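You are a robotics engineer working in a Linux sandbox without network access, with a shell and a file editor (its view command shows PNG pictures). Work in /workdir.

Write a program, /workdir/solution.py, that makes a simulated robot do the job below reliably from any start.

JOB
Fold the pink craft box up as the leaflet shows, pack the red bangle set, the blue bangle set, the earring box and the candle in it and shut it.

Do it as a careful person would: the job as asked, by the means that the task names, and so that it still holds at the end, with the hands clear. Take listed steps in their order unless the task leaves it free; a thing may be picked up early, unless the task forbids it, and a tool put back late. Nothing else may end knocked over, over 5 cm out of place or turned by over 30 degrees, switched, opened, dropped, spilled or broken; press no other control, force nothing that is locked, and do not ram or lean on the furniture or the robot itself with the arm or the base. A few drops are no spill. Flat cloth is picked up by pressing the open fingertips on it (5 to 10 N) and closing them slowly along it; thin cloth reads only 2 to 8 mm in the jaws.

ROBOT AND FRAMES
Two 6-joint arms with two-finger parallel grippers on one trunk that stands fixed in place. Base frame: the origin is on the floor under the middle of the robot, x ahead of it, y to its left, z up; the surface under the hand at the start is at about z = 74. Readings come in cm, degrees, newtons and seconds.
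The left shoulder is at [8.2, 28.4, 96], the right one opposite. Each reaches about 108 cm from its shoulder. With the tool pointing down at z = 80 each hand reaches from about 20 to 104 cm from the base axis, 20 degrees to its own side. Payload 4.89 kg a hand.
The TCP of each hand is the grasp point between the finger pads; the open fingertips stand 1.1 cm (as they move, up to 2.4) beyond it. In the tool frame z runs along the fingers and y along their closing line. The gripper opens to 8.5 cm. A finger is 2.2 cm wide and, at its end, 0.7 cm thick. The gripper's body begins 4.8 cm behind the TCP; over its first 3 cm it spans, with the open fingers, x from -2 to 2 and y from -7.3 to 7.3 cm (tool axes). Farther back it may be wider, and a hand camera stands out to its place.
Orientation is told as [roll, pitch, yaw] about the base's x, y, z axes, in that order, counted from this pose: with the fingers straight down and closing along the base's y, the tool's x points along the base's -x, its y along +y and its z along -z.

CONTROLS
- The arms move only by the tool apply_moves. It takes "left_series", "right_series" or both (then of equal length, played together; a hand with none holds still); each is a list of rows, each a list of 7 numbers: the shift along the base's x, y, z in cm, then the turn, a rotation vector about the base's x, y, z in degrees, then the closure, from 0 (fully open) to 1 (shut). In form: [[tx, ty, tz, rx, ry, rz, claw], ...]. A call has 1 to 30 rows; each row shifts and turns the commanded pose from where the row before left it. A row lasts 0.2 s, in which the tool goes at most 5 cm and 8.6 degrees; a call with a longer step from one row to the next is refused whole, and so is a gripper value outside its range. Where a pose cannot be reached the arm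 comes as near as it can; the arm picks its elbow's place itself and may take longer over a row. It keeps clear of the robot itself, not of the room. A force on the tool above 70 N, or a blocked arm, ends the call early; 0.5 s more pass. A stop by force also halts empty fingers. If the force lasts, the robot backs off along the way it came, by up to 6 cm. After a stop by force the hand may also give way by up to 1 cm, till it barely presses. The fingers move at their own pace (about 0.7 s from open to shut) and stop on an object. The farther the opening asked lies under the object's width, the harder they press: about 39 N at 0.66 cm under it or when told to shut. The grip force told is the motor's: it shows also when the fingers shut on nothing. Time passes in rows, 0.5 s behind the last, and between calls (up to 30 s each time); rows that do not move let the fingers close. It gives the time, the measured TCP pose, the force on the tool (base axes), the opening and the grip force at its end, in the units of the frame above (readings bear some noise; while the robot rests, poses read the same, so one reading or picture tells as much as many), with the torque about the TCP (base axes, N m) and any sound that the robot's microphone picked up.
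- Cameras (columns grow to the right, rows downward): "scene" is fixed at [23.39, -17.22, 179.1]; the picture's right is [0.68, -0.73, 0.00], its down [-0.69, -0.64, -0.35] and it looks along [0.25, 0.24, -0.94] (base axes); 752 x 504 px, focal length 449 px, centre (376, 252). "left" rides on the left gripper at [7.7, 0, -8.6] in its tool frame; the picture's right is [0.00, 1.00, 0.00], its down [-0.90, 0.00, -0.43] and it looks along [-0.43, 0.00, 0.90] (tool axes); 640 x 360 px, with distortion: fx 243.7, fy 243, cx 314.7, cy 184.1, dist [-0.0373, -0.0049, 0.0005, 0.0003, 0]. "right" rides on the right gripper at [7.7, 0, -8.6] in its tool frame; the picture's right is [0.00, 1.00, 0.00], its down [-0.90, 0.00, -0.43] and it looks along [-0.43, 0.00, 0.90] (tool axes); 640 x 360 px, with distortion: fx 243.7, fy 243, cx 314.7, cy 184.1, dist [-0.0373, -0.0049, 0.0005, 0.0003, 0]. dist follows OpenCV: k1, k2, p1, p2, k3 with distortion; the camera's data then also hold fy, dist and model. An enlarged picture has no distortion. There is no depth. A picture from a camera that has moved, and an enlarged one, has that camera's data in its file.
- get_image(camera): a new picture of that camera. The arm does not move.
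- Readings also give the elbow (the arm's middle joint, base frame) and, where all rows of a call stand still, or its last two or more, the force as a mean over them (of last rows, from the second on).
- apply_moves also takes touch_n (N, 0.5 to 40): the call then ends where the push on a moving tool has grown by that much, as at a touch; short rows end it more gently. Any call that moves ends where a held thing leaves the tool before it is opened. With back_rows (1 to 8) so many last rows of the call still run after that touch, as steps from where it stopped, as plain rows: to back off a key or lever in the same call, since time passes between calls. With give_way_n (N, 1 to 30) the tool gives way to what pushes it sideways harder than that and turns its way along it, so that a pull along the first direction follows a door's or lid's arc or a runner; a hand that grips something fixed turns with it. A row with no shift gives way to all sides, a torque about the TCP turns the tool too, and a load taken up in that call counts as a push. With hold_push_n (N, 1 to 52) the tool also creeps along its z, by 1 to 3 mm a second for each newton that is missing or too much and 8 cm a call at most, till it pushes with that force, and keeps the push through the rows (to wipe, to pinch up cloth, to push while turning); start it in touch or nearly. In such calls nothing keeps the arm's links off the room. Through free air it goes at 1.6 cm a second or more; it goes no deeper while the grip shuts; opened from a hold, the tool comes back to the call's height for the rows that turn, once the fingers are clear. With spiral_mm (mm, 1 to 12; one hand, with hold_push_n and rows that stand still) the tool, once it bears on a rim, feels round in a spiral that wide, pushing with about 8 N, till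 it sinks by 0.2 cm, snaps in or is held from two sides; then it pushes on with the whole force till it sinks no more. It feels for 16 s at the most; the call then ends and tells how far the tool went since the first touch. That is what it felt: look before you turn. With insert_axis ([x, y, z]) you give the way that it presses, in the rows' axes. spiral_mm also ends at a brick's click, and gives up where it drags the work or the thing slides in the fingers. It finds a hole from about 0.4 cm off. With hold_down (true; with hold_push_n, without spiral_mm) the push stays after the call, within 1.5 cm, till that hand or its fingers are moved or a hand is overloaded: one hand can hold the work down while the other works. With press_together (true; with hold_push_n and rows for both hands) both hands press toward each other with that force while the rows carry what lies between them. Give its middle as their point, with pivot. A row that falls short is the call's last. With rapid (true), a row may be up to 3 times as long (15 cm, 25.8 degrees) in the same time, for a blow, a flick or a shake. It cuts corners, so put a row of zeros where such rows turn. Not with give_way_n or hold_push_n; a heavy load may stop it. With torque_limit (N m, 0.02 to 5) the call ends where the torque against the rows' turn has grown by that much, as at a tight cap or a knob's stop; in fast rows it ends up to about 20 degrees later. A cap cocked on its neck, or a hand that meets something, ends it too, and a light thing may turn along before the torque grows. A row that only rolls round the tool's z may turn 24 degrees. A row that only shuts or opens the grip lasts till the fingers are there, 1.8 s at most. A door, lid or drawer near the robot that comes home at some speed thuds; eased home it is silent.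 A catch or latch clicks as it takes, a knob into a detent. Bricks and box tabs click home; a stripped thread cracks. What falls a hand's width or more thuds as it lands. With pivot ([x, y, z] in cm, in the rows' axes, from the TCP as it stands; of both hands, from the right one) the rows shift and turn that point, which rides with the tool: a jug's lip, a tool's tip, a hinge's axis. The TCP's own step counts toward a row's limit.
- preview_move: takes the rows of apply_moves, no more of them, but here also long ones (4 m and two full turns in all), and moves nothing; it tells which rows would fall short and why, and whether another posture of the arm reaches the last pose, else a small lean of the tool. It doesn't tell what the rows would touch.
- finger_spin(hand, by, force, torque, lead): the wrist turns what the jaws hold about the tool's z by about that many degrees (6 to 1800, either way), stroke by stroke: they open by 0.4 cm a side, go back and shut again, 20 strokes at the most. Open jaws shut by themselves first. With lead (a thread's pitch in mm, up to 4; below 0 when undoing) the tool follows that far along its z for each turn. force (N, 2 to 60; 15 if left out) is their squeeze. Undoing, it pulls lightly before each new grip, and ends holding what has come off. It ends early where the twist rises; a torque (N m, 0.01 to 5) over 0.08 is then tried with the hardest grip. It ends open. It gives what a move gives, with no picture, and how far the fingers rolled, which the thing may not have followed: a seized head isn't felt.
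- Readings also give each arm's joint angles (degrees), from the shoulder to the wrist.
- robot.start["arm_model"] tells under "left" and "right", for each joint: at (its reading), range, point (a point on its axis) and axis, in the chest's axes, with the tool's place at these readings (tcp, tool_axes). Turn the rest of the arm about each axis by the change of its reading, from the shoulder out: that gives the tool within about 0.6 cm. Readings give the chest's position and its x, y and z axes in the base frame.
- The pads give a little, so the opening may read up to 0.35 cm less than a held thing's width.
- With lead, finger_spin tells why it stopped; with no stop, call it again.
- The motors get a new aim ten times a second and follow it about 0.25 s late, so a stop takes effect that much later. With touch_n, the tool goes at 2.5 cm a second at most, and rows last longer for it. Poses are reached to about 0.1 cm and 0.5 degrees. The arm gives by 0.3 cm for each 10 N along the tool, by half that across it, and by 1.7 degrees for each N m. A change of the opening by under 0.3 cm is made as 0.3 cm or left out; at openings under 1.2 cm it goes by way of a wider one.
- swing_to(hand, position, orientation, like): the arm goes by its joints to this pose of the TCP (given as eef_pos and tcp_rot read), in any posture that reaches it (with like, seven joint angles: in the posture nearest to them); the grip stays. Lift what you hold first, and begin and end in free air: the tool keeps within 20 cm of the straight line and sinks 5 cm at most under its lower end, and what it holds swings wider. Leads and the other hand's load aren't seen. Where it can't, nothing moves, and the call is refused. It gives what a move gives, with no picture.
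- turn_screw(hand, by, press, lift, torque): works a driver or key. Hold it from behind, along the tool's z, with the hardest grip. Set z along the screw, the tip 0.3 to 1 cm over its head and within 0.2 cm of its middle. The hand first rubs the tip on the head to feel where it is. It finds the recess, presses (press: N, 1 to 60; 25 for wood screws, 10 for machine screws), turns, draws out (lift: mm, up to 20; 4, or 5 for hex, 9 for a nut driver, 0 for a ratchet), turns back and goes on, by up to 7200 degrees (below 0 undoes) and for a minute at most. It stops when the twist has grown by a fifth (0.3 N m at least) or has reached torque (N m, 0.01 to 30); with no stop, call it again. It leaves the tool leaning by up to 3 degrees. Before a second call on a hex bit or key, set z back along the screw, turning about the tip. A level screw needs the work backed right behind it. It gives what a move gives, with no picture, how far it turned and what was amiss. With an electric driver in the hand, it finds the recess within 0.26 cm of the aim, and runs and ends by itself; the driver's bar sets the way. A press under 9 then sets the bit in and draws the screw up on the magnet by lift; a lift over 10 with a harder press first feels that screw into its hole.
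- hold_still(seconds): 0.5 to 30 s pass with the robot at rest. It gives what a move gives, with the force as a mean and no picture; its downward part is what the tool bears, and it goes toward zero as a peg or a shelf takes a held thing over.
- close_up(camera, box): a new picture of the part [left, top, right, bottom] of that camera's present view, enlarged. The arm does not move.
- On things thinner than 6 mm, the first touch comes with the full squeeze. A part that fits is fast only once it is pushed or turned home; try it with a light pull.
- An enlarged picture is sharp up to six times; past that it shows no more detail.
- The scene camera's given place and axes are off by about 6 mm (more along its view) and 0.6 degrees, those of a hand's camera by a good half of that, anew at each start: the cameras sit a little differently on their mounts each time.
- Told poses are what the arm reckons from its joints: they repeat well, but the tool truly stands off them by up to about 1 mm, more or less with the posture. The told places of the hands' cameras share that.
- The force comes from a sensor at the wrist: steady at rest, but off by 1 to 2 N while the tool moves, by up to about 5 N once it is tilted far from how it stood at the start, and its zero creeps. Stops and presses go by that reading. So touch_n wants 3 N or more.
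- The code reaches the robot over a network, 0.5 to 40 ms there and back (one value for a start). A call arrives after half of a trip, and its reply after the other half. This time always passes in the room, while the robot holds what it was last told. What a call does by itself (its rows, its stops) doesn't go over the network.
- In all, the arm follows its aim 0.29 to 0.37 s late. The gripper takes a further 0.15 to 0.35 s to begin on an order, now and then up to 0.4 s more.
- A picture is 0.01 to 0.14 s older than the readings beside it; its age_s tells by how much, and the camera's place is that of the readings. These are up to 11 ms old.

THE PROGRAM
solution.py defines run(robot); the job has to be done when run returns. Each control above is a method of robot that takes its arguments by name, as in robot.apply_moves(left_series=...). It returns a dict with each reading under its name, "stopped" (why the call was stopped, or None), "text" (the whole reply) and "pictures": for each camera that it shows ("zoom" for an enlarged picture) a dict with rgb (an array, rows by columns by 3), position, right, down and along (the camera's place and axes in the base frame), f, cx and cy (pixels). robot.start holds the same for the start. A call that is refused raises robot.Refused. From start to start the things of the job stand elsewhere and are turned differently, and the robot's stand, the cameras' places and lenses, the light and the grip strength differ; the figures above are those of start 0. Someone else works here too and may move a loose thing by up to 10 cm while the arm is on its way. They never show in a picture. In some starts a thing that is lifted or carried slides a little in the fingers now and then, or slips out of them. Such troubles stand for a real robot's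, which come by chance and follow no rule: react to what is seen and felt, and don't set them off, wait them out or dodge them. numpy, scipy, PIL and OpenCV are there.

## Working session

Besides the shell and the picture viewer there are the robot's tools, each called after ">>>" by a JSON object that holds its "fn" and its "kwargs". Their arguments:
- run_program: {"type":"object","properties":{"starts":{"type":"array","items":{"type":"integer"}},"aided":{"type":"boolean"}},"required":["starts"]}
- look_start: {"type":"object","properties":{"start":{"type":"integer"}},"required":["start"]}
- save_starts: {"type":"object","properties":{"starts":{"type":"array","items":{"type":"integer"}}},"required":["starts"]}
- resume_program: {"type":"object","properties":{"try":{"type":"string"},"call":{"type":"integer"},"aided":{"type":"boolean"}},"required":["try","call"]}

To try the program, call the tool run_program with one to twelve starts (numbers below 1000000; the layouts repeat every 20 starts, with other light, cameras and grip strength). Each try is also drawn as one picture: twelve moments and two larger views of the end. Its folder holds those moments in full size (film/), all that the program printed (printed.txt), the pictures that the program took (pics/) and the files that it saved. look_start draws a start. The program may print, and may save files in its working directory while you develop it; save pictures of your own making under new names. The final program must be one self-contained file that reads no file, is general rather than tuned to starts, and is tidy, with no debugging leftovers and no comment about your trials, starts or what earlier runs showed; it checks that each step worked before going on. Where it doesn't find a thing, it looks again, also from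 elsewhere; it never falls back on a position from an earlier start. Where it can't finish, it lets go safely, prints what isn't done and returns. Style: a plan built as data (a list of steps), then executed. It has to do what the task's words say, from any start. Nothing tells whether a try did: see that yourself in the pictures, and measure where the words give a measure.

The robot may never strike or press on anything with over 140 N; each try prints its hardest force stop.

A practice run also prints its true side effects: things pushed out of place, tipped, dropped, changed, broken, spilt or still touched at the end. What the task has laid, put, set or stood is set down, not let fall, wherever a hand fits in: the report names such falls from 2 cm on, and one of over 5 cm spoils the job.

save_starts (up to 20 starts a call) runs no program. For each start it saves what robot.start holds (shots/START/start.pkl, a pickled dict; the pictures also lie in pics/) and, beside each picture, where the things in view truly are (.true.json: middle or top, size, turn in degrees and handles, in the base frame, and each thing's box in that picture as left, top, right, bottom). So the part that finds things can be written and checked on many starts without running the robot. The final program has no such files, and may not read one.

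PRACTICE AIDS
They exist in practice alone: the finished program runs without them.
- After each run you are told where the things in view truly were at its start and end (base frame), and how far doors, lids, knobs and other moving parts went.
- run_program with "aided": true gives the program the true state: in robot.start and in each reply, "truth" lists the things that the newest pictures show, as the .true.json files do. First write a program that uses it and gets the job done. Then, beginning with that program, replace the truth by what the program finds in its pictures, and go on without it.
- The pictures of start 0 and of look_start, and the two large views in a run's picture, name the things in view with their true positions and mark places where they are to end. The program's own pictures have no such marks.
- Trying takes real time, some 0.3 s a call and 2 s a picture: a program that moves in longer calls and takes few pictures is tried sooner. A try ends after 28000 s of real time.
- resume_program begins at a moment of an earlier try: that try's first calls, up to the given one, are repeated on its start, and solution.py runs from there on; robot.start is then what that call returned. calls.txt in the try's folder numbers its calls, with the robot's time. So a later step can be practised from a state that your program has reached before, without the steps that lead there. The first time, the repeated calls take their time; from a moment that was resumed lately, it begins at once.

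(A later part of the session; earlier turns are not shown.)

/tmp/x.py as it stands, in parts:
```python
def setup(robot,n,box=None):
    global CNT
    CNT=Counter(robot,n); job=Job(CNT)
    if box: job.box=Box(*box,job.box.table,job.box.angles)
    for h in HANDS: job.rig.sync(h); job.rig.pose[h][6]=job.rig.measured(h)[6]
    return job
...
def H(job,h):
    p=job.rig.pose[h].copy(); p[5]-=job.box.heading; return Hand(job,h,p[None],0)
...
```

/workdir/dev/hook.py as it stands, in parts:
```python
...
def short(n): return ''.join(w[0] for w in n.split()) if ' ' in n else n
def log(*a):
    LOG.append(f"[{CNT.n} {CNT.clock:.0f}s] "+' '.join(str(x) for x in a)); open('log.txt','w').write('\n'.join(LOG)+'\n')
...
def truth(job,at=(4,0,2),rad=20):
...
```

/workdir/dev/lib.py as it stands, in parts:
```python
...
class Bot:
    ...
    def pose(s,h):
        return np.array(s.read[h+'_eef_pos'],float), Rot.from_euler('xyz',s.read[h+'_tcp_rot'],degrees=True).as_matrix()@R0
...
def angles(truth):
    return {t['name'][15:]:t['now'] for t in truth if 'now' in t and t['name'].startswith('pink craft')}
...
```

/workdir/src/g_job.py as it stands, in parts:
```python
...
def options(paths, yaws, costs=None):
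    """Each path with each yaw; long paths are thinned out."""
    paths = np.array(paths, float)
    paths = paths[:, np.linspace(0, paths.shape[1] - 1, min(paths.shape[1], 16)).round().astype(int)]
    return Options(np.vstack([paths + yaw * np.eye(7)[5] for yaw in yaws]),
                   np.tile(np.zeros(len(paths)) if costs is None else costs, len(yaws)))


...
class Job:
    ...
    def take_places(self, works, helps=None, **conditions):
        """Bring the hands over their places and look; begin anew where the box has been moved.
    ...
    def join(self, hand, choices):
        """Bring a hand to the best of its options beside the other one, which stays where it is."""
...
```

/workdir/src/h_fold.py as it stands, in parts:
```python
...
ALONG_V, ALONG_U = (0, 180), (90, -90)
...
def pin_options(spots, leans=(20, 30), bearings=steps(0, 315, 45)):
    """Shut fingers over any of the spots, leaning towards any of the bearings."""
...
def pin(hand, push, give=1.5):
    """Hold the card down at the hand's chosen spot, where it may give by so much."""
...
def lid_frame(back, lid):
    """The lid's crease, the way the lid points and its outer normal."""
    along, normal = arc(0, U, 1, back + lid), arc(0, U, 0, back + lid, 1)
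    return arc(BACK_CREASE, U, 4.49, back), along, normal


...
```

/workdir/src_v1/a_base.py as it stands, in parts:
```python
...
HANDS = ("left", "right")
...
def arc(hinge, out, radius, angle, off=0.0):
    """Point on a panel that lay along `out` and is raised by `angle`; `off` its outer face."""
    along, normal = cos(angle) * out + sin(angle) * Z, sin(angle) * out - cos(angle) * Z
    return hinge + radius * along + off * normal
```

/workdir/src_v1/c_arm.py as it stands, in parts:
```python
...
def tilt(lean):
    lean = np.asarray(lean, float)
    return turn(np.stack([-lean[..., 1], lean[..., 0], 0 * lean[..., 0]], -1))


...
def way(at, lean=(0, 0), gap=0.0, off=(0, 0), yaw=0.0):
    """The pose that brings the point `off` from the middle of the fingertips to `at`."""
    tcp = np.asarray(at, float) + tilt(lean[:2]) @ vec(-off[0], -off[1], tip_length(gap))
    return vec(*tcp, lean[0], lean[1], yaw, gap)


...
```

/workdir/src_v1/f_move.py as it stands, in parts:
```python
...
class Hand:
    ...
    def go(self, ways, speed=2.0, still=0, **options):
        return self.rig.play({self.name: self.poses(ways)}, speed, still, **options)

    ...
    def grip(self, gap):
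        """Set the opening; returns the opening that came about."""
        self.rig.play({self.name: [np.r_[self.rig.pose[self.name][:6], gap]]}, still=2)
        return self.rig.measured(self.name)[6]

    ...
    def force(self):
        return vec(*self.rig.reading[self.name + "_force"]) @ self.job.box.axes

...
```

```bash
cd /workdir; grep -n "look\|STEP\|TROUBLE\|STOP" runs/040_start6/log.txt | cut -c1-330 | sed -n 1,200p | tail -52
```

```text
151:[158 282s] STEP 9 fold the right wing real 478
155:[163 288s]  look [] [39.45 -1.4  31.88] err [ 0.14 -0.01 -0.31] fw=90 wt=90 iw=90 ls=90/91 lfe=90 lbe=81/81 rs=90/91 rfe=90 rbe=77/77
168:[178 318s]  look ['rw'] [39.53 -1.39 31.83] err [ 0.11  0.01 -0.28] fw=90 wt=90 iw=90 ls=90/91 lfe=90 lbe=81/81 rs=90/90 rfe=90 rbe=78/77 rw=70/94
169:[178 318s] TROUBLE the right wing rests at 70 degrees
172:[183 321s]  look ['rw'] [39.48 -1.39 31.76] err [ 0.14 -0.02 -0.21] fw=90 wt=90 iw=90 ls=90/91 lfe=90 lbe=81/81 rs=90/90 rfe=90 rbe=78/77 rw=95/94
179:[185 321s] STEP 9 fold the right wing real 551
183:[190 328s]  look [] [39.48 -1.38 31.86] err [ 0.13 -0.03 -0.31] fw=90 wt=90 iw=90 ls=90/91 lfe=90 lbe=81/81 rs=90/90 rfe=90 rbe=77/77 rw=95/94
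191:[200 346s]  look ['rw'] [39.53 -1.4  31.81] err [ 0.1   0.01 -0.26] fw=90 wt=90 iw=90 ls=90/91 lfe=90 lbe=82/81 rs=90/90 rfe=90 rbe=78/77 rw=99/98
192:[200 346s] STEP 10 fold the left wing real 591
196:[205 356s]  look [] [39.4  -1.36 31.39] err [ 0.2  -0.09  0.16] fw=90 wt=90 iw=90 ls=90/91 lfe=90 lbe=81/81 rs=90/90 rfe=90 rbe=76/77 rw=97/98
209:[220 386s]  look ['lw'] [39.56 -1.43 31.56] err [ 0.19 -0.07  0.13] fw=90 wt=90 iw=90 ls=90/91 lfe=90 lbe=82/81 lw=94/95 rs=90/90 rfe=90 rbe=76/77 rw=97/98
210:[220 386s] STEP 11 fold the flap real 660
214:[225 396s]  look [] [39.61 -1.42 31.62] err [ 0.14 -0.05  0.07] fw=90 wt=90/92 iw=90/87 ls=90/91 lfe=90 lbe=83/81 lw=94/95 rs=90/90 rfe=90 rbe=78/77 rw=100/98
226:[239 422s]  look ['flap'] [39.57 -1.44 31.71] err [ 0.21 -0.08  0.07] fw=90 wt=90/92 iw=90 flap=61/64 ls=90/91 lfe=90 lbe=82/81 lw=95/95 rs=90/90 rfe=90 rbe=77/77 rw=99/98
227:[239 422s] STEP 12 raise the back wall and the lid real 726
231:[244 429s]  look [] [39.64 -1.47 31.85] err [ 0.16 -0.04 -0.08] fw=90/89 wt=90/92 iw=90/87 flap=61/64 ls=90/91 lfe=90/90 lbe=82/81 lw=94 rs=90/90 rfe=90/90 rbe=77 rw=97
241:[256 450s]  look ['bw'] [39.79 -1.51 31.92] err [0.15 0.04 0.01] fw=90/89 wt=90/82 iw=90/97 bw=35 lid=9 flap=54/49 ls=90/89 lfe=90/90 lbe=85/84 lw=94 rs=90/89 rfe=90/90 rbe=85/83 rw=104
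242:[256 450s] STEP 13 pack the red bangle set real 768
253:[267 465s]  look [] [39.8  -1.38 31.64] err [ 0.07 -0.07  0.29] fw=90/89 wt=90/82 iw=90/97 bw=33/24 lid=10 flap=54 ls=90/89 lfe=90/90 lbe=86/84 lw=96 rs=90/89 rfe=90/90 rbe=85/83 rw=104
261:[273 474s] STEP 14 pack the blue bangle set real 803
275:[286 491s]  look [] [39.71 -1.42 31.4 ] err [ 0.11 -0.01  0.26] fw=90/89 wt=90/82 iw=90/97 bw=26/23 lid=20/24 flap=50 ls=90 lfe=90 lbe=85/84 lw=94 rs=90/89 rfe=90/90 rbe=82/83 rw=105/97
283:[292 500s] STEP 15 pack the earring box real 844
294:[303 516s]  look [] [39.69 -1.37 31.16] err [ 0.14 -0.16  0.49] fw=90/89 wt=90/82 iw=90/97 bw=26/23 lid=20/24 flap=50 ls=90/89 lfe=90/90 lbe=85/84 lw=95/95 rs=90 rfe=90 rbe=81/83 rw=105
302:[309 526s] STEP 16 pack the candle real 883
313:[320 539s]  look [] [39.66 -1.22 31.6 ] err [ 0.08 -0.19 -0.1 ] fw=90/89 wt=90/82 iw=90/97 bw=28/23 lid=19 flap=48 ls=90/89 lfe=90/90 lbe=87/84 lw=92 rs=90/89 rfe=90/90 rbe=83/83 rw=105
321:[326 548s] STEP 17 see that the red bangle set is still in real 919
326:[328 550s] STEP 18 see that the blue bangle set is still in real 922
330:[329 550s] STEP 19 see that the earring box is still in real 923
334:[330 550s] STEP 20 see that the candle is still in real 925
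338:[331 550s] STEP 21 shut the lid real 927
342:[336 558s]  look [] [39.67 -1.35 31.34] err [ 0.14 -0.07  0.13] fw=90/89 wt=90/82 iw=90/97 bw=24 lid=22/24 flap=48/49 ls=90/89 lfe=90/90 lbe=87 lw=94/95 rs=90/89 rfe=90/90 rbe=83 rw=97
345:[339 569s] STOP stopped in row 7 (left hand): the force on the tool passed its limit at 71 N (the readings are from after the 
347:[339 569s] TROUBLE stopped in row 7 (left hand): the force on the tool passed its limit at 71 N (the readings are from after the stop)
350:[345 571s]  look ['lid', 'flap'] [36.01 -3.64 31.72] err [ 0.1  -0.01  0.21] fw=90/89 wt=90/81 iw=90/98 bw=93/49 lid=35/60 flap=52/62 ls=90/92 lfe=90/90 lbe=90 lw=97/95 rs=90/91 rfe=90/90 rbe=84 rw=101/98
359:[347 571s] STEP 21 shut the lid real 974
363:[353 579s]  look [] [33.57 -5.28 32.25] err [ 0.11  0.14 -0.32] fw=90/89 wt=90/81 iw=90/98 bw=93 lid=35/34 flap=52/62 ls=90/92 lfe=90 lbe=86/87 lw=97/95 rs=90/91 rfe=90 rbe=86 rw=101/97
367:[359 582s]  look [] [33.55 -5.28 32.22] err [ 0.14  0.12 -0.29] fw=90/89 wt=90/81 iw=90/98 bw=94 lid=35/34 flap=52/62 ls=90/92 lfe=90 lbe=86 lw=97/95 rs=90/91 rfe=90 rbe=87/86 rw=101/97
378:[371 608s]  look ['lid'] [33.49 -5.18 32.21] err [ 0.14  0.01 -0.28] fw=90/89 wt=90/81 iw=90/98 bw=40/23 lid=0/31 flap=87/62 ls=90 lfe=90 lbe=85/87 lw=94/95 rs=90 rfe=90 rbe=85/86 rw=98/97
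379:[371 608s] TROUBLE the lid does not stay shut
382:[376 612s]  look ['lid', 'flap'] [33.53 -5.22 32.4 ] err [ 0.12  0.06 -0.48] fw=90/89 wt=90/81 iw=90/98 bw=40/23 lid=-0/31 flap=79/62 ls=90 lfe=90 lbe=85/87 lw=94/95 rs=90 rfe=90 rbe=86/86 rw=94/97
391:[378 612s] STEP 21 shut the lid real 1035
395:[383 619s]  look [] [33.54 -5.26 32.79] err [ 0.14  0.1  -0.86] fw=90/89 wt=90/81 iw=90/98 bw=40 lid=1/31 flap=79/62 ls=90/92 lfe=90 lbe=85 lw=95/95 rs=90/91 rfe=90 rbe=86/86 rw=97/97
398:[386 630s] STOP stopped in row 7 (left hand): the force on the tool passed its limit at 72 N (the readings are from after the 
400:[386 630s] TROUBLE stopped in row 7 (left hand): the force on the tool passed its limit at 72 N (the readings are from after the stop)
403:[392 633s]  look ['lid', 'flap'] [33.54 -5.26 32.79] err [-1.96 -0.02  0.57] fw=90/89 wt=90/81 iw=90/98 bw=40/56 lid=1/63 flap=79/62 ls=90 lfe=90 lbe=85/88 lw=95/95 rs=90 rfe=90 rbe=86/88 rw=97/98
404:[392 633s] STEP 21 shut the lid real 1077
408:[398 641s]  look [] [28.9  -8.26 33.71] err [ 0.13  0.01 -0.27] fw=90/89 wt=90/81 iw=90/98 bw=30/28 lid=33/34 flap=71/62 ls=90/92 lfe=90 lbe=85/87 lw=95 rs=90/92 rfe=90 rbe=86/87 rw=97
409:[398 641s] TROUBLE there is no room for the hands
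412:[403 644s]  look ['lid', 'flap'] [28.89 -8.26 33.68] err [ 0.14  0.01 -0.24] fw=90/89 wt=90/81 iw=90/98 bw=29/28 lid=33 flap=75/62 ls=90/92 lfe=90 lbe=85/87 lw=95/95 rs=90/92 rfe=90 rbe=86/87 rw=97
421:[405 644s] STEP 21 shut the lid real 1100
422:[405 644s] TROUBLE there is no room for the hands
425:[410 650s]  look ['lid', 'flap'] [28.89 -8.32 33.99] err [ 0.17  0.06 -0.56] fw=90/89 wt=90/81 iw=90/98 bw=29/28 lid=34 flap=57/62 ls=90/92 lfe=90 lbe=86/87 lw=95/95 rs=90/92 rfe=90 rbe=86/87 rw=97
```

View /workdir/start0/pics/000_scene.png

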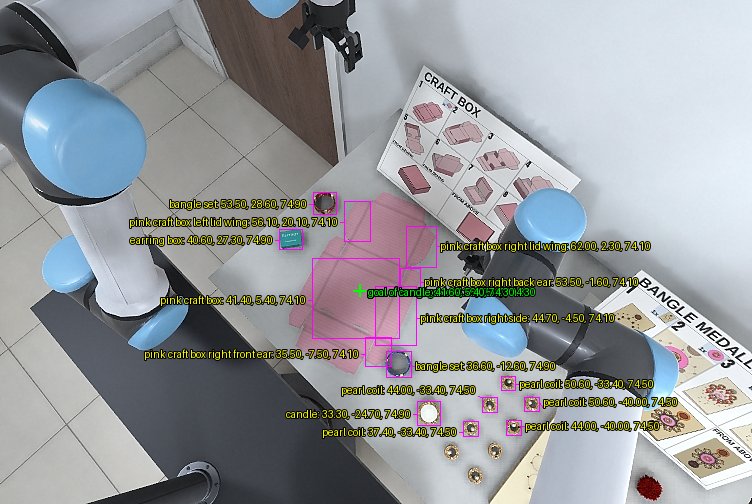

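```bash
cd /workdir; sed -n 226,256p runs/040_start6/log.txt | cut -c1-200; sed -n 338,378p runs/040_start6/log.txt | cut -c1-200; ls runs/040_start6 runs/040_start6/film; ls pics dev
```

```text
[239 422s]  look ['flap'] [39.57 -1.44 31.71] err [ 0.21 -0.08  0.07] fw=90 wt=90/92 iw=90 flap=61/64 ls=90/91 lfe=90 lbe=82/81 lw=95/95 rs=90/90 rfe=90 rbe=77/77 rw=99/98
[239 422s] STEP 12 raise the back wall and the lid real 726
[239 422s]  plan l [ 28.02   0.     8.57  20.     0.   -90.     3.2 ] r [ -2.74   0.71   8.74 -19.5  -33.77   0.     0.  ] 1.1s
[240 427s]    mv l 2 [28.06 -0.01  8.47] F [-0.86 -0.06  1.1 ] w 3.19 0.1
[241 429s]    mv r 6 [-2.68  0.73  8.79] F [-0.46  0.4   0.9 ] w 0.0 18.5
[244 429s]  look [] [39.64 -1.47 31.85] err [ 0.16 -0.04 -0.08] fw=90/89 wt=90/92 iw=90/87 flap=61/64 ls=90/91 lfe=90/90 lbe=82/81 lw=94 rs=90/90 rfe=90/90 rbe=77 rw=97
[245 431s]    mv r 6 [-2.79  0.71  3.22] F [-0.58  0.01  0.8 ] w 0.0 18.5
[246 433s]    mv r 6 [-2.79  0.71  2.41] F [-3.39  1.75 25.2 ] w 0.0 18.5
[247 435s]    mv l 5 [26.32  0.01  3.95] F [-0.49 -0.4   0.6 ] w 3.19 0.1
[248 437s]    mv l 3 [26.43  0.04  4.  ] F [ 3.17 -0.2   1.1 ] w 0.29 17.9
[249 443s]    mv l 30 [12.39  0.   20.1 ] F [-2.21 -1.1  -8.2 ] w 0.32 18.9
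[250 445s]    mv l 4 [18.22 -0.01 17.33] F [-3.75 -0.73 -4.5 ] w 0.32 18.4
[251 447s]    mv l 3 [18.3  -0.02 17.23] F [ 0.14  0.03 -0.8 ] w 4.0 0.0
[252 448s]    mv l 3 [17.21  0.03 22.13] F [-0.52 -0.27 -0.8 ] w 4.0 0.1
[253 450s]    mv r 4 [-2.82  0.73  9.99] F [-0.04 -0.45  0.9 ] w 0.0 18.8
[256 450s]  look ['bw'] [39.79 -1.51 31.92] err [0.15 0.04 0.01] fw=90/89 wt=90/82 iw=90/97 bw=35 lid=9 flap=54/49 ls=90/89 lfe=90/90 lbe=85/84 lw=94 rs=90/89 rfe=90/90 rbe=85/83 rw=104
[256 450s] STEP 13 pack the red bangle set real 768
[256 450s]  plan l [  1.84  20.7    8.33   0.     0.   -45.     7.8 ] 0.2s
[257 453s]    mv l 8 [ 1.84 20.63  8.29] F [-0.34 -0.73 -0.1 ] w 7.83 0.1
[258 453s]  gift red bangle set 0 [ 1.94 20.74] 0.66 err [-0.02  0.02] z 74.9 tilt 0  [258]
[259 454s]    mv l 4 [ 2.   20.73  3.88] F [-0.45 -0.54 -0.3 ] w 7.83 0.1
[260 456s]    mv l 4 [ 1.99 20.72  2.06] F [-0.35 -0.37  0.3 ] w 7.83 0.1
[261 458s]    mv l 3 [ 1.98 20.73  2.06] F [-0.14 -0.03  0.3 ] w 5.6 22.4
[262 460s]    mv l 3 [ 1.97 20.78  7.98] F [-0.33 -0.15 -0.2 ] w 5.6 22.3
[262 460s]  plan l [-2.64  3.2   8.54  0.    0.    0.    0.  ] 0.0s
[263 463s]    mv r 13 [-14.79 -27.92  22.05] F [-0.1   0.41  0.1 ] w 0.0 18.4
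[264 465s]    mv l 8 [-2.66  3.17  8.56] F [-0.17  0.11 -0.3 ] w 5.6 23.4
[267 465s]  look [] [39.8  -1.38 31.64] err [ 0.07 -0.07  0.29] fw=90/89 wt=90/82 iw=90/97 bw=33/24 lid=10 flap=54 ls=90/89 lfe=90/90 lbe=86/84 lw=96 rs=90/89 rfe=90/90 rbe=85/83 rw=104
[268 465s]  gift red bangle set 5.9 [-2.2   3.13] 0.6 err [0.39 0.34] z 81.4 tilt 0  [268]
[269 467s]    mv l 1 [-3.17  3.23  8.53] F [ 0.7 -0.2 -0.9] w 5.6 22.7
[270 471s]    mv l 18 [-2.86  3.18  2.47] F [-0.28 -0.65  0.4 ] w 5.6 22.7
[331 550s] STEP 21 shut the lid real 927
[331 550s]  plan l [ 25.85   0.    17.81  15.     0.   -90.     6.  ] r [ -9.89   0.     9.61 -20.     0.     0.     8.52] 0.1s
[332 556s]    mv l 14 [25.82 -0.03 17.76] F [-0.81  0.03  0.5 ] w 6.09 0.0
[333 558s]    mv r 5 [-9.94  0.02  9.56] F [0.31 0.51 0.3 ] w 8.53 0.2
[336 558s]  look [] [39.67 -1.35 31.34] err [ 0.14 -0.07  0.13] fw=90/89 wt=90/82 iw=90/97 bw=24 lid=22/24 flap=48/49 ls=90/89 lfe=90/90 lbe=87 lw=94/95 rs=90/89 rfe=90/90 rbe=83 rw=97
[337 560s]    mv r 6 [-8.81  0.02  3.98] F [0.09 0.53 0.1 ] w 8.53 0.0
[338 567s]    mv l 30 [ 6.76 -0.15 10.48] F [-1.41  1.33 25.3 ] w 7.92 12.0
[339 569s] STOP stopped in row 7 (left hand): the force on the tool passed its limit at 71 N (the readings are from after the 
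[339 569s]    mv l 7 [ 6.71 -0.3   9.79] F [1.53 0.59 1.5 ] w 8.35 0.1
[339 569s] TROUBLE stopped in row 7 (left hand): the force on the tool passed its limit at 71 N (the readings are from after the stop)
[340 570s]    mv l 2 [ 6.61 -0.27 12.84] F [ 0.2  -0.24  1.  ] w 6.09 0.1
[341 571s]    mv r 3 [-8.87 -0.01  9.98] F [-0.07  0.27 -0.1 ] w 8.53 0.1
[345 571s]  look ['lid', 'flap'] [36.01 -3.64 31.72] err [ 0.1  -0.01  0.21] fw=90/89 wt=90/81 iw=90/98 bw=93/49 lid=35/60 flap=52/62 ls=90/92 lfe=90/90 lbe=90 lw=97/95 rs=90/91 rfe=90/90 rbe=84 rw=10
[347 571s]  gift red bangle set 0 [0.72 5.99] 0.3 err [2.18 4.23] z 75.2 tilt 0  [346, 347]
[347 571s]  gift red bangle set 0.3 [-3.64  3.62] 0.7 err [-0.28 -0.08] z 75.2 tilt 0  [346, 347]
[347 571s]  gift blue bangle set 0 [ 1.75 -3.9 ] 0.43 err [0.35 0.06] z 75.2 tilt 0  [346, 347]
[347 571s]  gift blue bangle set 0.3 [ 1.32 -3.79] 0.41 err [-0.07 -0.07] z 75.2 tilt 0  [346, 347]
[347 571s]  gift earring box 0 [2.08 4.14] 0.78 err [0.21 0.37] z 75.2 tilt 0 -2.3 [346, 347]
[347 571s]  gift earring box 0.3 [1.7  4.04] 0.77 err [-0.07  0.08] z 75.2 tilt 0 -1.6 [346, 347]
[347 571s]  gift candle 0 [ 0.42 -3.86] 0.22 err [3.8  1.89] z 75.2 tilt 0  [346, 347]
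[347 571s]  gift candle 0.3 [ 0.21 -4.08] 0.2 err [3.74 1.6 ] z 75.2 tilt 0  [346, 347]
[347 571s] STEP 21 shut the lid real 974
[347 571s]  plan l [  8.41   0.    20.83  18.     0.   -90.     6.  ] r [ -9.89   0.     9.61 -20.     0.     0.     8.52] 0.0s
[348 577s]    mv l 4 [ 8.39 -0.03 20.79] F [-0.39  0.13  0.1 ] w 6.03 0.1
[349 579s]    mv r 3 [-9.85  0.01  9.6 ] F [ 0.67 -0.06 -0.5 ] w 8.53 0.1
[353 579s]  look [] [33.57 -5.28 32.25] err [ 0.11  0.14 -0.32] fw=90/89 wt=90/81 iw=90/98 bw=93 lid=35/34 flap=52/62 ls=90/92 lfe=90 lbe=86/87 lw=97/95 rs=90/91 rfe=90 rbe=86 rw=101/97
[353 579s]  plan l [  8.41   0.    20.83  18.     0.   -90.     6.  ] r [ -9.89   0.     9.61 -20.     0.     0.     8.52] 0.1s
[354 581s]    mv l 2 [ 8.42  0.01 20.85] F [-0.81  0.04  1.1 ] w 6.03 0.0
[355 582s]    mv r 2 [-9.86  0.04  9.6 ] F [-0.25  0.16 -0.2 ] w 8.53 0.1
[359 582s]  look [] [33.55 -5.28 32.22] err [ 0.14  0.12 -0.29] fw=90/89 wt=90/81 iw=90/98 bw=94 lid=35/34 flap=52/62 ls=90/92 lfe=90 lbe=86 lw=97/95 rs=90/91 rfe=90 rbe=87/86 rw=101/97
[360 586s]    mv r 6 [-8.82  0.03  3.98] F [ 0.22 -0.02 -0.2 ] w 8.53 0.1
[361 590s]    mv l 19 [ 6.43 -0.02  6.33] F [-1.03 -0.89  1.1 ] w 6.03 0.1
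[362 594s]    mv r 16 [-7.    0.03  8.5 ] F [ 0.04  0.45 -0.2 ] w 8.53 0.1
[363 596s]    mv l 8 [ 6.12 -0.04  5.98] F [-0.69 -0.16  0.7 ] w 6.03 0.1
[363 596s]    mv r 8 [-7.4   0.04  5.91] F [1.13 0.47 0.1 ] w 8.53 0.0
[364 599s]    mv r 13 [-8.83 -0.02  3.9 ] F [-0.19 -0.12  0.1 ] w 8.53 0.1
[365 603s]    mv l 13 [ 5.88 -0.03  5.75] F [-0.44 -0.32  0.2 ] w 6.03 0.0
[366 605s]    mv l 9 [ 6.41 -0.08 13.78] F [-0.38 -0.23  0.  ] w 6.03 0.1
[367 606s]    mv r 1 [-9.96  0.    3.9 ] F [ 0.16  0.25 -0.1 ] w 8.53 0.0
[368 608s]    mv r 5 [-10.06  -0.09  13.91] F [ 0.45 -0.04 -0.1 ] w 8.53 0.1
[371 608s]  look ['lid'] [33.49 -5.18 32.21] err [ 0.14  0.01 -0.28] fw=90/89 wt=90/81 iw=90/98 bw=40/23 lid=0/31 flap=87/62 ls=90 lfe=90 lbe=85/87 lw=94/95 rs=90 rfe=90 rbe=85/86 rw=98/97
runs/040_start6:
calls.txt
film
film.png
log.txt
looks.pkl
pics
printed.txt
solution.py
state0_0.pkl
state10_200.pkl
state11_220.pkl
state12_239.pkl
state13_256.pkl
state14_273.pkl
state15_292.pkl
state16_309.pkl
state17_326.pkl
state18_328.pkl
state19_329.pkl
state1_21.pkl
state20_330.pkl
state21_331.pkl
state21_347.pkl
state21_378.pkl
state21_392.pkl
state21_405.pkl
state2_40.pkl
state3_59.pkl
state4_59.pkl
state5_78.pkl
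state6_97.pkl
state7_118.pkl
state8_146.pkl
state9_158.pkl
state9_185.pkl

runs/040_start6/film:
00_0s.png
01_30s.png
02_57s.png
03_99s.png
04_130s.png
05_193s.png
06_240s.png
07_340s.png
08_422s.png
09_574s.png
10_614s.png
11_654s.png
dev:
dbg.py
e1.py
e10.py
e11.py
e12.py
e13.py
e14.py
e2.py
e3.py
e4.py
e5.py
e6.py
e7.py
e8.py
e9.py
ed.py
fake.py
fk.sh
hook.py
lib.py
mk.py
mk.sh
mont.py
p.sh
rect.py
sum.sh
t_arm.py
t_cal.py
t_col.py
t_gift.py
t_rect.py
t_see.py
top.py
x1.py
x2.py
xlib.py

pics:
all.png
leaf.png
m.png
rect.png
```

View /workdir/pics/leaf.png

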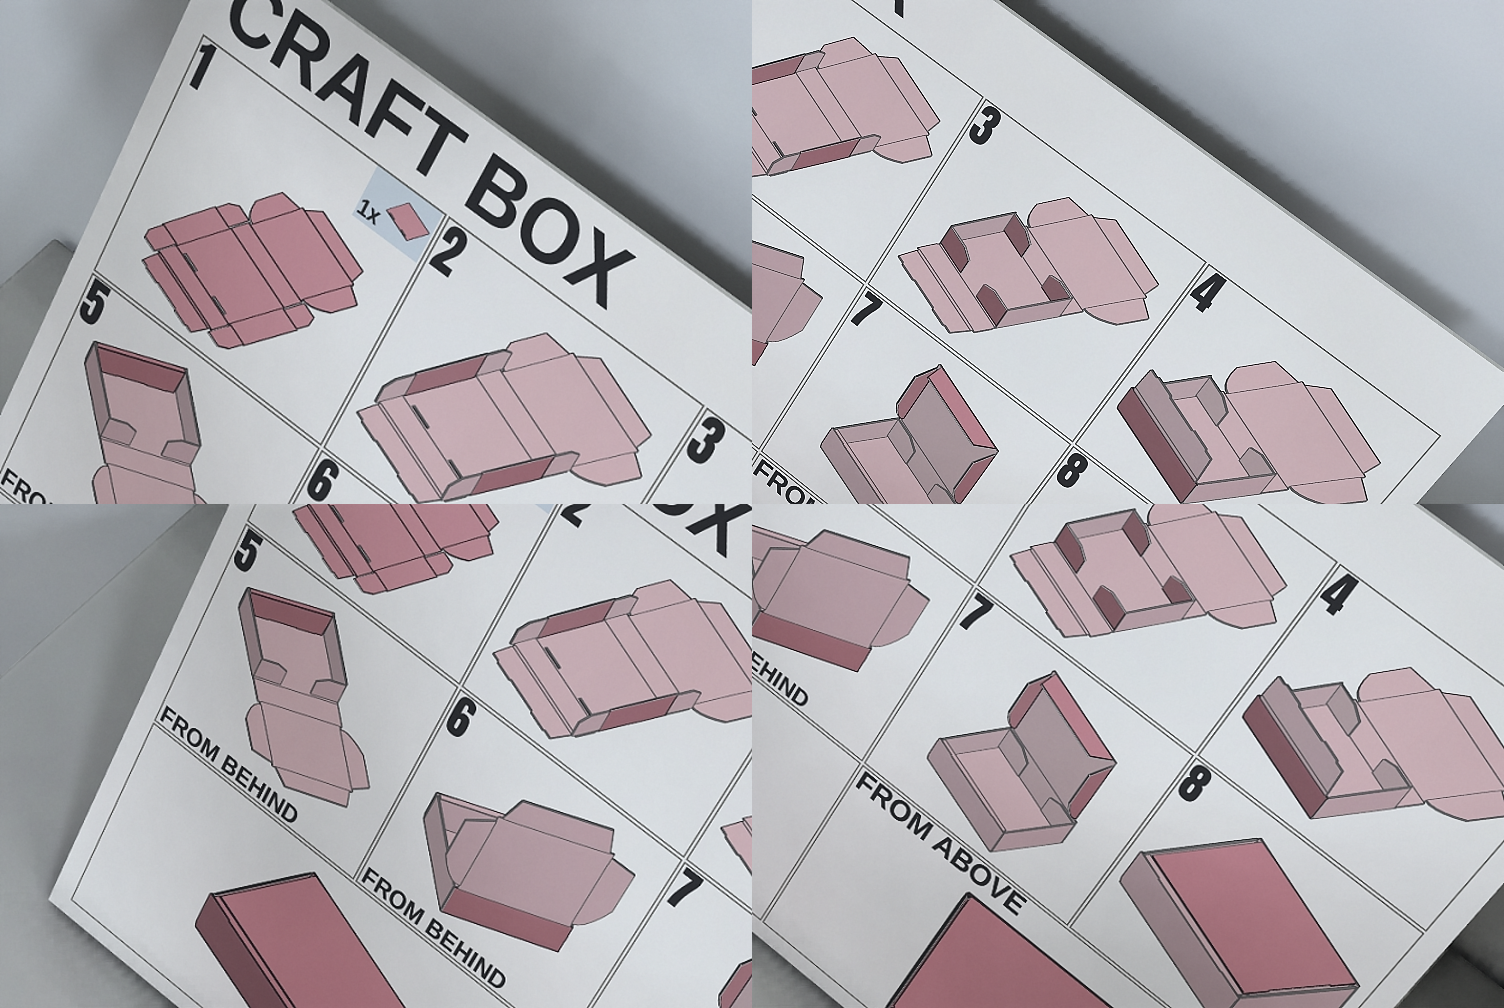

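```bash
cd /workdir; ls runs/040_start6/pics | tail -60 | tr '\n' ' '; cat dev/mont.py; cat dev/xlib.py; cat dev/mk.py
```

```text
403_zoom.json 403_zoom.png 413_left.json 413_left.png 414_right.json 414_right.png 415_zoom.json 415_zoom.png 418_left.json 418_left.png 419_right.json 419_right.png 420_zoom.json 420_zoom.png 422_left.json 422_left.png 423_right.json 423_right.png 426_left.json 426_left.png 427_right.json 427_right.png 428_zoom.json 428_zoom.png 434_left.json 434_left.png 435_right.json 435_right.png 436_scene.json 436_scene.png 437_zoom.json 437_zoom.png 440_left.json 440_left.png 441_right.json 441_right.png 442_scene.json 442_scene.png 443_zoom.json 443_zoom.png 446_left.json 446_left.png 447_right.json 447_right.png 448_zoom.json 448_zoom.png 449_left.json 449_left.png 450_right.json 450_right.png 453_left.json 453_left.png 454_right.json 454_right.png 455_zoom.json 455_zoom.png 456_left.json 456_left.png 457_right.json 457_right.png import sys,cv2,numpy as np
out=sys.argv[1]; n=int(sys.argv[2]); w=int(sys.argv[3]); fs=sys.argv[4:]
ims=[]
for f in fs:
    im=cv2.imread(f); s=w/im.shape[1]; im=cv2.resize(im,(w,int(im.shape[0]*s)),interpolation=cv2.INTER_AREA if s<1 else cv2.INTER_CUBIC)
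    cv2.putText(im,f.split('/')[-1][:-4],(4,16),0,.55,(0,0,0),3);cv2.putText(im,f.split('/')[-1][:-4],(4,16),0,.55,(0,255,255),1); ims.append(im)
rows=[]
for i in range(0,len(ims),n):
    r=ims[i:i+n]; h=max(x.shape[0] for x in r)
    r=[np.pad(x,((0,h-x.shape[0]),(0,0),(0,0))) for x in r]+[np.zeros((h,w,3),np.uint8)]*(n-len(r))
    rows.append(np.hstack(r))
cv2.imwrite(out,np.vstack(rows))
def setup(robot,n,box=None):
    global CNT
    CNT=Counter(robot,n); job=Job(CNT)
    if box: job.box=Box(*box,job.box.table,job.box.angles)
    for h in HANDS: job.rig.sync(h); job.rig.pose[h][6]=job.rig.measured(h)[6]
    return job
def T(job,tag='',names=('front wall','wall top','inner wall','left side','right side','left front ear','right front ear')):
    ang={}
    for cam in ('left','right','scene'):
        for t in CNT.close_up(camera=cam,box=[160,90,480,270]).get('truth') or [] if cam!='scene' else []:
            if 'now' in t: ang[t['name'][15:]]=t['now']
        if all(n in ang for n in names[:3]): break
    else: ang={**truth(job)[1],**ang}
    log(' T',tag,' '.join(f"{short(n)}={ang[n]:.1f}" for n in names if n in ang),*[f"{h[0]} {H(job,h).tip()} F{H(job,h).force()}" for h in HANDS])
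def H(job,h):
    p=job.rig.pose[h].copy(); p[5]-=job.box.heading; return Hand(job,h,p[None],0)
"""usage: mk.py [last=N] [state=path] [aided=0] [verbose=0] [tries=N] | mk.py final"""
import sys,glob,pickle,base64
a=dict(x.split('=') for x in sys.argv[1:] if '=' in x)
s=''.join(open(f).read() for f in sorted(glob.glob('/workdir/src/*.py')))
if 'final' not in sys.argv:
    st='None'
    if 'state' in a:
        f=sorted(glob.glob(a['state']))[0]; d=open(f,'rb').read(); st=f"pickle.loads(base64.b64decode({base64.b64encode(d)!r}))"; print(f,'call',pickle.loads(d)['n'])
    s+=open('/workdir/dev/hook.py').read()+f"LAST={a.get('last',99)}; AIDED={a.get('aided',1)}; VERBOSE={a.get('verbose',1)}; STATE={st}\n"
    if 'tries' in a: s+=f"TRIES={a['tries']}\n"
    if 'extra' in a: s+=open(a['extra']).read()
open('/workdir/solution.py','w').write(s); compile(s,'s','exec')
```

```bash
cd /workdir; grep -h "look \['bw'\]" runs/040_start*/log.txt | sed 's/.*err//' | cut -c1-200; grep -h -A3 "STEP 13" runs/040_start*/log.txt | grep -c .; for d in runs/040_start*; do awk '/STEP 12/{f=1} /STEP 13/{f=0} f&&/mv . 30/' $d/log.txt; awk '/STEP 21/{f=1} f&&/look/{print; exit}' $d/log.txt | sed 's/.*err//' ; done
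cat > dev/e15.py <<'EOF'
exec_names=('back wall','lid','flap','left side','right side','left back ear','right back ear','left wing','right wing')
def TT(job,tag):
    ang={}
    for cam in ('left','right'):
        for t in CNT.get_image(camera=cam).get('truth') or []:
            if 'now' in t: ang[t['name'][15:].replace('lid flap','flap').replace('lid wing','wing')]=t['now']
    tp,a=truth(job); ang.update(a)
    log(' T',tag,' '.join(f"{short(n)}={ang[n]:.1f}" for n in exec_names if n in ang),tp,*[f"{h[0]} F{H(job,h).force()}" for h in HANDS])
def run(robot):
    job=setup(robot,239)
    def at(back):
        crease_at, along, _ = lid_frame(back, back / 12)
        flap = np.interp(back, (0, 90), (70, 135))
        return way(arc(crease_at + 13.29 * along, U, 1.6, flap), (90 - flap) * U)
    def opened(pose, back_off):
        return np.r_[pose[:3] + back_off * tilt(pose[3:5])[:, 2], pose[3:6], 3.2]
    raising = [at(back) for back in np.linspace(job.box.angles["back wall"], 90, 21)]
    works = options([[opened(raising[0], 5)] + raising[::2]], ALONG_U)
    pins = pin_options([(0, 2), (0, -2), (-2, 2), (-2, -2)], (25, 32, 39), (90, 105, 120, -90, -105, -120))
    worker, holder = job.take_places(works, pins, states=[{"back wall": 90, "lid": 10}])
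    pin(holder, 25)
    worker.go([opened(raising[0], 5), opened(raising[0], 0)], 1.5)
    worker.grip(0)
    for k in range(0,21,3):
        worker.go(raising[k:k+3],3,still=2); TT(job,k)
    log('END')
EOF
cat dev/xlib.py dev/e15.py > /tmp/x.py; python dev/mk.py state='runs/040_start6/state12_*' extra=/tmp/x.py verbose=0
```

```text
 [ 0.05 -0.01  0.01] fw=90/89 wt=90/83 iw=90/96 bw=34 lid=10 flap=54/51 ls=90/89 lfe=90/90 lbe=86/84 lw=99 rs=90/89 rfe=90/90 rbe=85/83 rw=96
 [-0.04 -0.14  0.05] fw=90/89 wt=90/83 iw=90/96 bw=32 lid=14/18 flap=55/50 ls=90/89 lfe=90/90 lbe=85/84 lw=95 rs=90/89 rfe=90 rbe=84/82 rw=93
 [ 0.04  0.01 -0.5 ] fw=90/89 wt=90/90 iw=90/89 bw=36 lid=2 flap=54/53 ls=90/89 lfe=90/90 lbe=86/84 lw=95 rs=90/89 rfe=90/90 rbe=86/84 rw=99
 [ 0.09  0.04 -0.22] fw=90/89 wt=90/89 iw=90/90 bw=35 lid=4 flap=54/52 ls=90/89 lfe=90/90 lbe=86/84 lw=98 rs=90/89 rfe=90/90 rbe=85/84 rw=95
 [ 0.08  0.09 -0.36] fw=90/89 wt=90/88 iw=90/92 bw=35 lid=6 flap=53/52 ls=90/90 lfe=90/90 lbe=86/84 lw=97 rs=90/89 rfe=90/90 rbe=85/84 rw=96
 [0.15 0.04 0.01] fw=90/89 wt=90/82 iw=90/97 bw=35 lid=9 flap=54/49 ls=90/89 lfe=90/90 lbe=85/84 lw=94 rs=90/89 rfe=90/90 rbe=85/83 rw=104
 [-0.18 -0.09  0.2 ] fw=90/89 wt=90/88 iw=90/92 bw=37/35 lid=-2 flap=57/55 ls=90/89 lfe=90/90 lbe=87/84 lw=95 rs=90/89 rfe=90 rbe=87/84 rw=95
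 [ 0.06  0.11 -0.18] fw=90/89 wt=90/89 iw=90/90 bw=35 lid=6 flap=52/52 ls=90/89 lfe=90/90 lbe=85/84 lw=94 rs=90/89 rfe=90/90 rbe=86/84 rw=94
39
[249 440s]    mv l 30 [12.39 -0.03 20.12] F [-4.21  0.05 -5.7 ] w 0.27 34.1
 [ 0.05 -0.11  0.34] fw=90/89 wt=90/83 iw=90/96 bw=28 lid=18/15 flap=49/51 ls=90/89 lfe=90/90 lbe=83 lw=100 rs=90/89 rfe=90/90 rbe=85 rw=92/94
[230 428s]    mv l 30 [12.29  0.06 20.06] F [-3.42  0.36 -6.5 ] w 0.26 28.8
 [-0.14 -0.14  0.38] fw=90/89 wt=90/83 iw=90/96 bw=28 lid=19/18 flap=52/50 ls=90/89 lfe=90/90 lbe=84 lw=94/94 rs=90/89 rfe=90 rbe=85 rw=90/93
[265 464s]    mv l 30 [12.41 -0.   20.08] F [ 0.35  1.69 -1.3 ] w 0.28 14.9
 [ 0.03 -0.07  0.38] fw=90/89 wt=90/90 iw=90/89 bw=32 lid=6/4 flap=51/53 ls=90/89 lfe=90/90 lbe=83 lw=94/95 rs=90/89 rfe=90/90 rbe=85 rw=98
[258 464s]    mv r 30 [12.42 -0.05 20.13] F [ 0.41 -1.7   1.7 ] w 0.32 34.3
 [ 0.03  0.09 -0.46] fw=90/89 wt=90/89 iw=90/90 bw=32 lid=8/6 flap=51/52 ls=90/89 lfe=90 lbe=83 lw=97/98 rs=90/89 rfe=90/90 rbe=85/84 rw=94/94
[250 446s]    mv l 30 [12.42  0.01 20.11] F [-1.1   0.88 -2.5 ] w 0.32 31.9
 [ 0.05  0.05 -0.28] fw=90/89 wt=90/88 iw=90/92 bw=33 lid=9/7 flap=50/52 ls=90/90 lfe=90/90 lbe=83 lw=98/97 rs=90/89 rfe=90/90 rbe=83 rw=96
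[249 443s]    mv l 30 [12.39  0.   20.1 ] F [-2.21 -1.1  -8.2 ] w 0.32 18.9
 [ 0.14 -0.07  0.13] fw=90/89 wt=90/82 iw=90/97 bw=24 lid=22/24 flap=48/49 ls=90/89 lfe=90/90 lbe=87 lw=94/95 rs=90/89 rfe=90/90 rbe=83 rw=97
[238 420s]    mv l 30 [12.36  0.08 20.09] F [ 0.67 -1.57  1.1 ] w 0.32 36.9
 [-0.16  0.04  0.03] fw=90/89 wt=90/88 iw=90/92 bw=32 lid=3/0 flap=53/55 ls=90/89 lfe=90 lbe=86 lw=93/94 rs=90/89 rfe=90/90 rbe=87 rw=95/95
[226 405s]    mv l 30 [12.36  0.06 20.1 ] F [-1.73 -0.51 -2.7 ] w 0.33 26.5
 [ 0.06  0.02 -0.04] fw=90/89 wt=90/89 iw=90/90 bw=31 lid=9/7 flap=49/52 ls=90/89 lfe=90/90 lbe=82 lw=94 rs=90/89 rfe=90/90 rbe=82 rw=93/94
runs/040_start6/state12_239.pkl call 239
```

>>> {"fn": "resume_program", "kwargs": {"try": "040_start6", "call": 239, "aided": true}}

```text
start 6: the program ran to its end; ended at 448 s after 38 calls; force stops 0; side effects: craft box is still touched; craft box flap is still touched; craft box right side is still touched; picture: runs/041_start6/film.png
truly, at the start (base frame, cm): pink craft box middle [42.7, 1.1, 74.1], turned -58.0 degrees; bangle set middle [30.5, 17.1, 74.9], turned 176.0 degrees; pink craft box inside top [42.8, 1.2, 74.3], turned -58.0 degrees; bangle set middle [54.0, -20.2, 74.9], turned -69.0 degrees; earring box middle [32.8, 27.9, 74.9], turned -161.0 degrees; candle middle [39.4, -20.7, 74.9], turned -65.0 degrees; pearl coil middle [55.6, -33.4, 74.5], turned 170.0 degrees; pearl coil middle [49.0, -33.4, 74.5], turned 40.0 degrees; pink craft box right side middle [48.2, -7.8, 74.1], turned to 0.0 degrees (shut 90.0, open 0.0); pink craft box right front ear middle [39.9, -12.8, 74.1], turned to -0.0 degrees (shut 90.0, open 0.0); pearl coil middle [42.4, -33.4, 74.5], turned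 110.0 degrees; pink craft box right back ear middle [56.1, -2.8, 74.1], turned to 0.0 degrees (shut 90.0, open 0.0); pearl coil middle [55.6, -40.0, 74.5], turned -80.0 degrees; pink craft box lid flap middle [65.5, 15.2, 74.1], turned to 0.0 degrees (shut 90.0, open 0.0); pearl coil middle [49.0, -40.0, 74.5], turned -150.0 degrees; pink craft box left lid wing middle [53.6, 18.9, 74.1], turned to 0.0 degrees (shut 90.0, open 0.0)
truly, at the end (base frame, cm): pink craft box middle [39.8, -1.4, 74.2], turned -58.0 degrees; bangle set middle [30.5, 17.1, 74.9], turned 176.0 degrees; pink craft box inside top [40.0, -1.3, 74.4], turned -58.0 degrees; bangle set middle [54.0, -20.2, 74.9], turned -69.0 degrees; earring box middle [32.8, 27.9, 74.9], turned -161.0 degrees; pink craft box lid flap middle [43.3, 0.8, 93.1], turned to 33.7 degrees (shut 90.0, open 0.0); pink craft box inner wall middle [34.3, -4.8, 76.5], turned to 94.4 degrees (shut 90.0, open 0.0); pink craft box front wall middle [33.7, -5.2, 76.4], turned to 89.4 degrees (shut 90.0, open 0.0); pink craft box wall top middle [33.9, -5.0, 78.7], turned to 84.7 degrees (shut 90.0, open 0.0); pink craft box left front ear middle [31.2, -0.5, 76.5], turned to 89.6 degrees (shut 90.0, open 0.0); pink craft box left side middle [35.5, 5.6, 76.5], turned to 88.9 degrees (shut 90.0, open 0.0); pink craft box right side middle [44.1, -8.4, 76.5], turned to 88.7 degrees (shut 90.0, open 0.0); pink craft box lid middle [45.5, 2.1, 85.3], turned to 20.9 degrees (shut 90.0, open 0.0); pink craft box back wall middle [46.2, 2.6, 76.6], turned to 79.2 degrees (shut 90.0, open 0.0); pink craft box left back ear middle [42.7, 7.0, 76.6], turned to 88.6 degrees (shut 90.0, open 0.0); pink craft box right back ear middle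 [48.6, -2.6, 76.6], turned to 88.6 degrees (shut 90.0, open 0.0)
truly, parts that move: pink craft box right side turns from 90 (shut) to 0 (open) degrees: 0 at the start, 0 to 137.7 on the way, 88.7 at the end; pink craft box right front ear turns from 90 (shut) to 0 (open) degrees: -0 at the start, -6.3 to 126.5 on the way, 89.6 at the end; pink craft box right back ear turns from 90 (shut) to 0 (open) degrees: 0 at the start, -6.2 to 127.3 on the way, 88.6 at the end; pink craft box lid flap turns from 90 (shut) to 0 (open) degrees: 0 at the start, 0 to 122.5 on the way, 33.7 at the end; pink craft box left lid wing turns from 90 (shut) to 0 (open) degrees: 0 at the start, 0 to 172 on the way, 94.7 at the end; pink craft box left back ear turns from 90 (shut) to 0 (open) degrees: 0 at the start, -11.1 to 130.8 on the way, 88.6 at the end; pink craft box left side turns from 90 (shut) to 0 (open) degrees: 0 at the start, 0 to 140 on the way, 88.9 at the end; pink craft box back wall turns from 90 (shut) to 0 (open) degrees: -0 at the start, -0.7 to 79.2 on the way, 79.2 at the end
```

```bash
cd /workdir; cat runs/041_start6/log.txt | cut -c1-230; ls runs/041_start6/pics | tr '\n' ' '
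```

```text
[240 423s]  plan l [ 28.02   0.     8.57  20.     0.   -90.     3.2 ] r [ -2.74   0.71   8.74 -19.5  -33.77   0.     0.  ] 0.9s
[245 428s]  look [] [39.65 -1.43 31.78] err [ 0.13 -0.06 -0.01] fw=90/89 wt=90/92 iw=90/87 flap=62/64 ls=90/91 lfe=90/90 lbe=82/81 lw=94/95 rs=90/90 rfe=90/90 rbe=78 rw=97
[253 438s]  T 0 lid=0.1 flap=64.1 ls=90.8 rs=90.3 lbe=80.6 lw=94.8 [39.79 -1.39 31.71] l F[ 1.95 -0.27  0.  ] r F[-1.64  0.78 24.  ]
[257 439s]  T 3 lid=0.1 flap=64.1 ls=90.8 rs=90.3 lbe=80.6 lw=94.8 [39.79 -1.39 31.71] l F[ 0.11 -0.77 -1.7 ] r F[-1.41  0.76 24.  ]
[261 441s]  T 6 lid=0.1 flap=64.1 ls=90.8 rs=90.3 lbe=80.6 lw=94.8 [39.79 -1.37 31.66] l F[-3.59 -0.48 -5.2 ] r F[-0.9   0.44 24.8 ]
[265 443s]  T 9 lid=0.1 flap=64.1 ls=90.8 rs=90.3 lbe=80.6 rbe=79.3 lw=94.8 [39.79 -1.39 31.71] l F[-2.02  0.54 -6.5 ] r F[ 1.23  0.65 24.9 ]
[269 445s]  T 12 bw=47.2 lid=0.1 flap=64.1 ls=90.8 rs=90.3 lbe=80.6 lw=94.8 [39.79 -1.39 31.71] l F[-0.53 -0.85 -7.3 ] r F[ 0.07  0.31 23.4 ]
[273 446s]  T 15 bw=63.7 lid=0.1 flap=64.1 ls=90.8 rs=90.3 lbe=80.6 lw=94.8 [39.79 -1.37 31.66] l F[ 1.49 -2.34 -8.  ] r F[-0.04  0.5  24.5 ]
[277 448s]  T 18 bw=79.2 lid=0.1 flap=64.1 ls=90.8 rs=90.3 lbe=80.6 lw=94.8 [39.79 -1.37 31.66] l F[ 3.44 -1.66 -9.  ] r F[-0.57  0.59 24.2 ]
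[277 448s] END
279_zoom.json 279_zoom.png 280_scene.json 280_scene.png 283_left.json 283_left.png 284_right.json 284_right.png 285_zoom.json 285_zoom.png 291_left.json 291_left.png 292_right.json 292_right.png 293_zoom.json 293_zoom.png 295_left.json 295_left.png 296_right.json 296_right.png 297_zoom.json 297_zoom.png 299_left.json 299_left.png 300_right.json 300_right.png 301_zoom.json 301_zoom.png 303_left.json 303_left.png 304_right.json 304_right.png 305_zoom.json 305_zoom.png 307_left.json 307_left.png 308_right.json 308_right.png 309_zoom.json 309_zoom.png 312_left.json 312_left.png 313_right.json 313_right.png 314_zoom.json 314_zoom.png 316_left.json 316_left.png 317_right.json 317_right.png 318_zoom.json 318_zoom.png 
```

```bash
cd /workdir; p=runs/041_start6/pics; python dev/mont.py /tmp/m.png 3 600 $p/{299,303,307,312,316}_left.png $p/318_zoom.png $p/{308,313,317}_right.png
```

```text
(no output)
```

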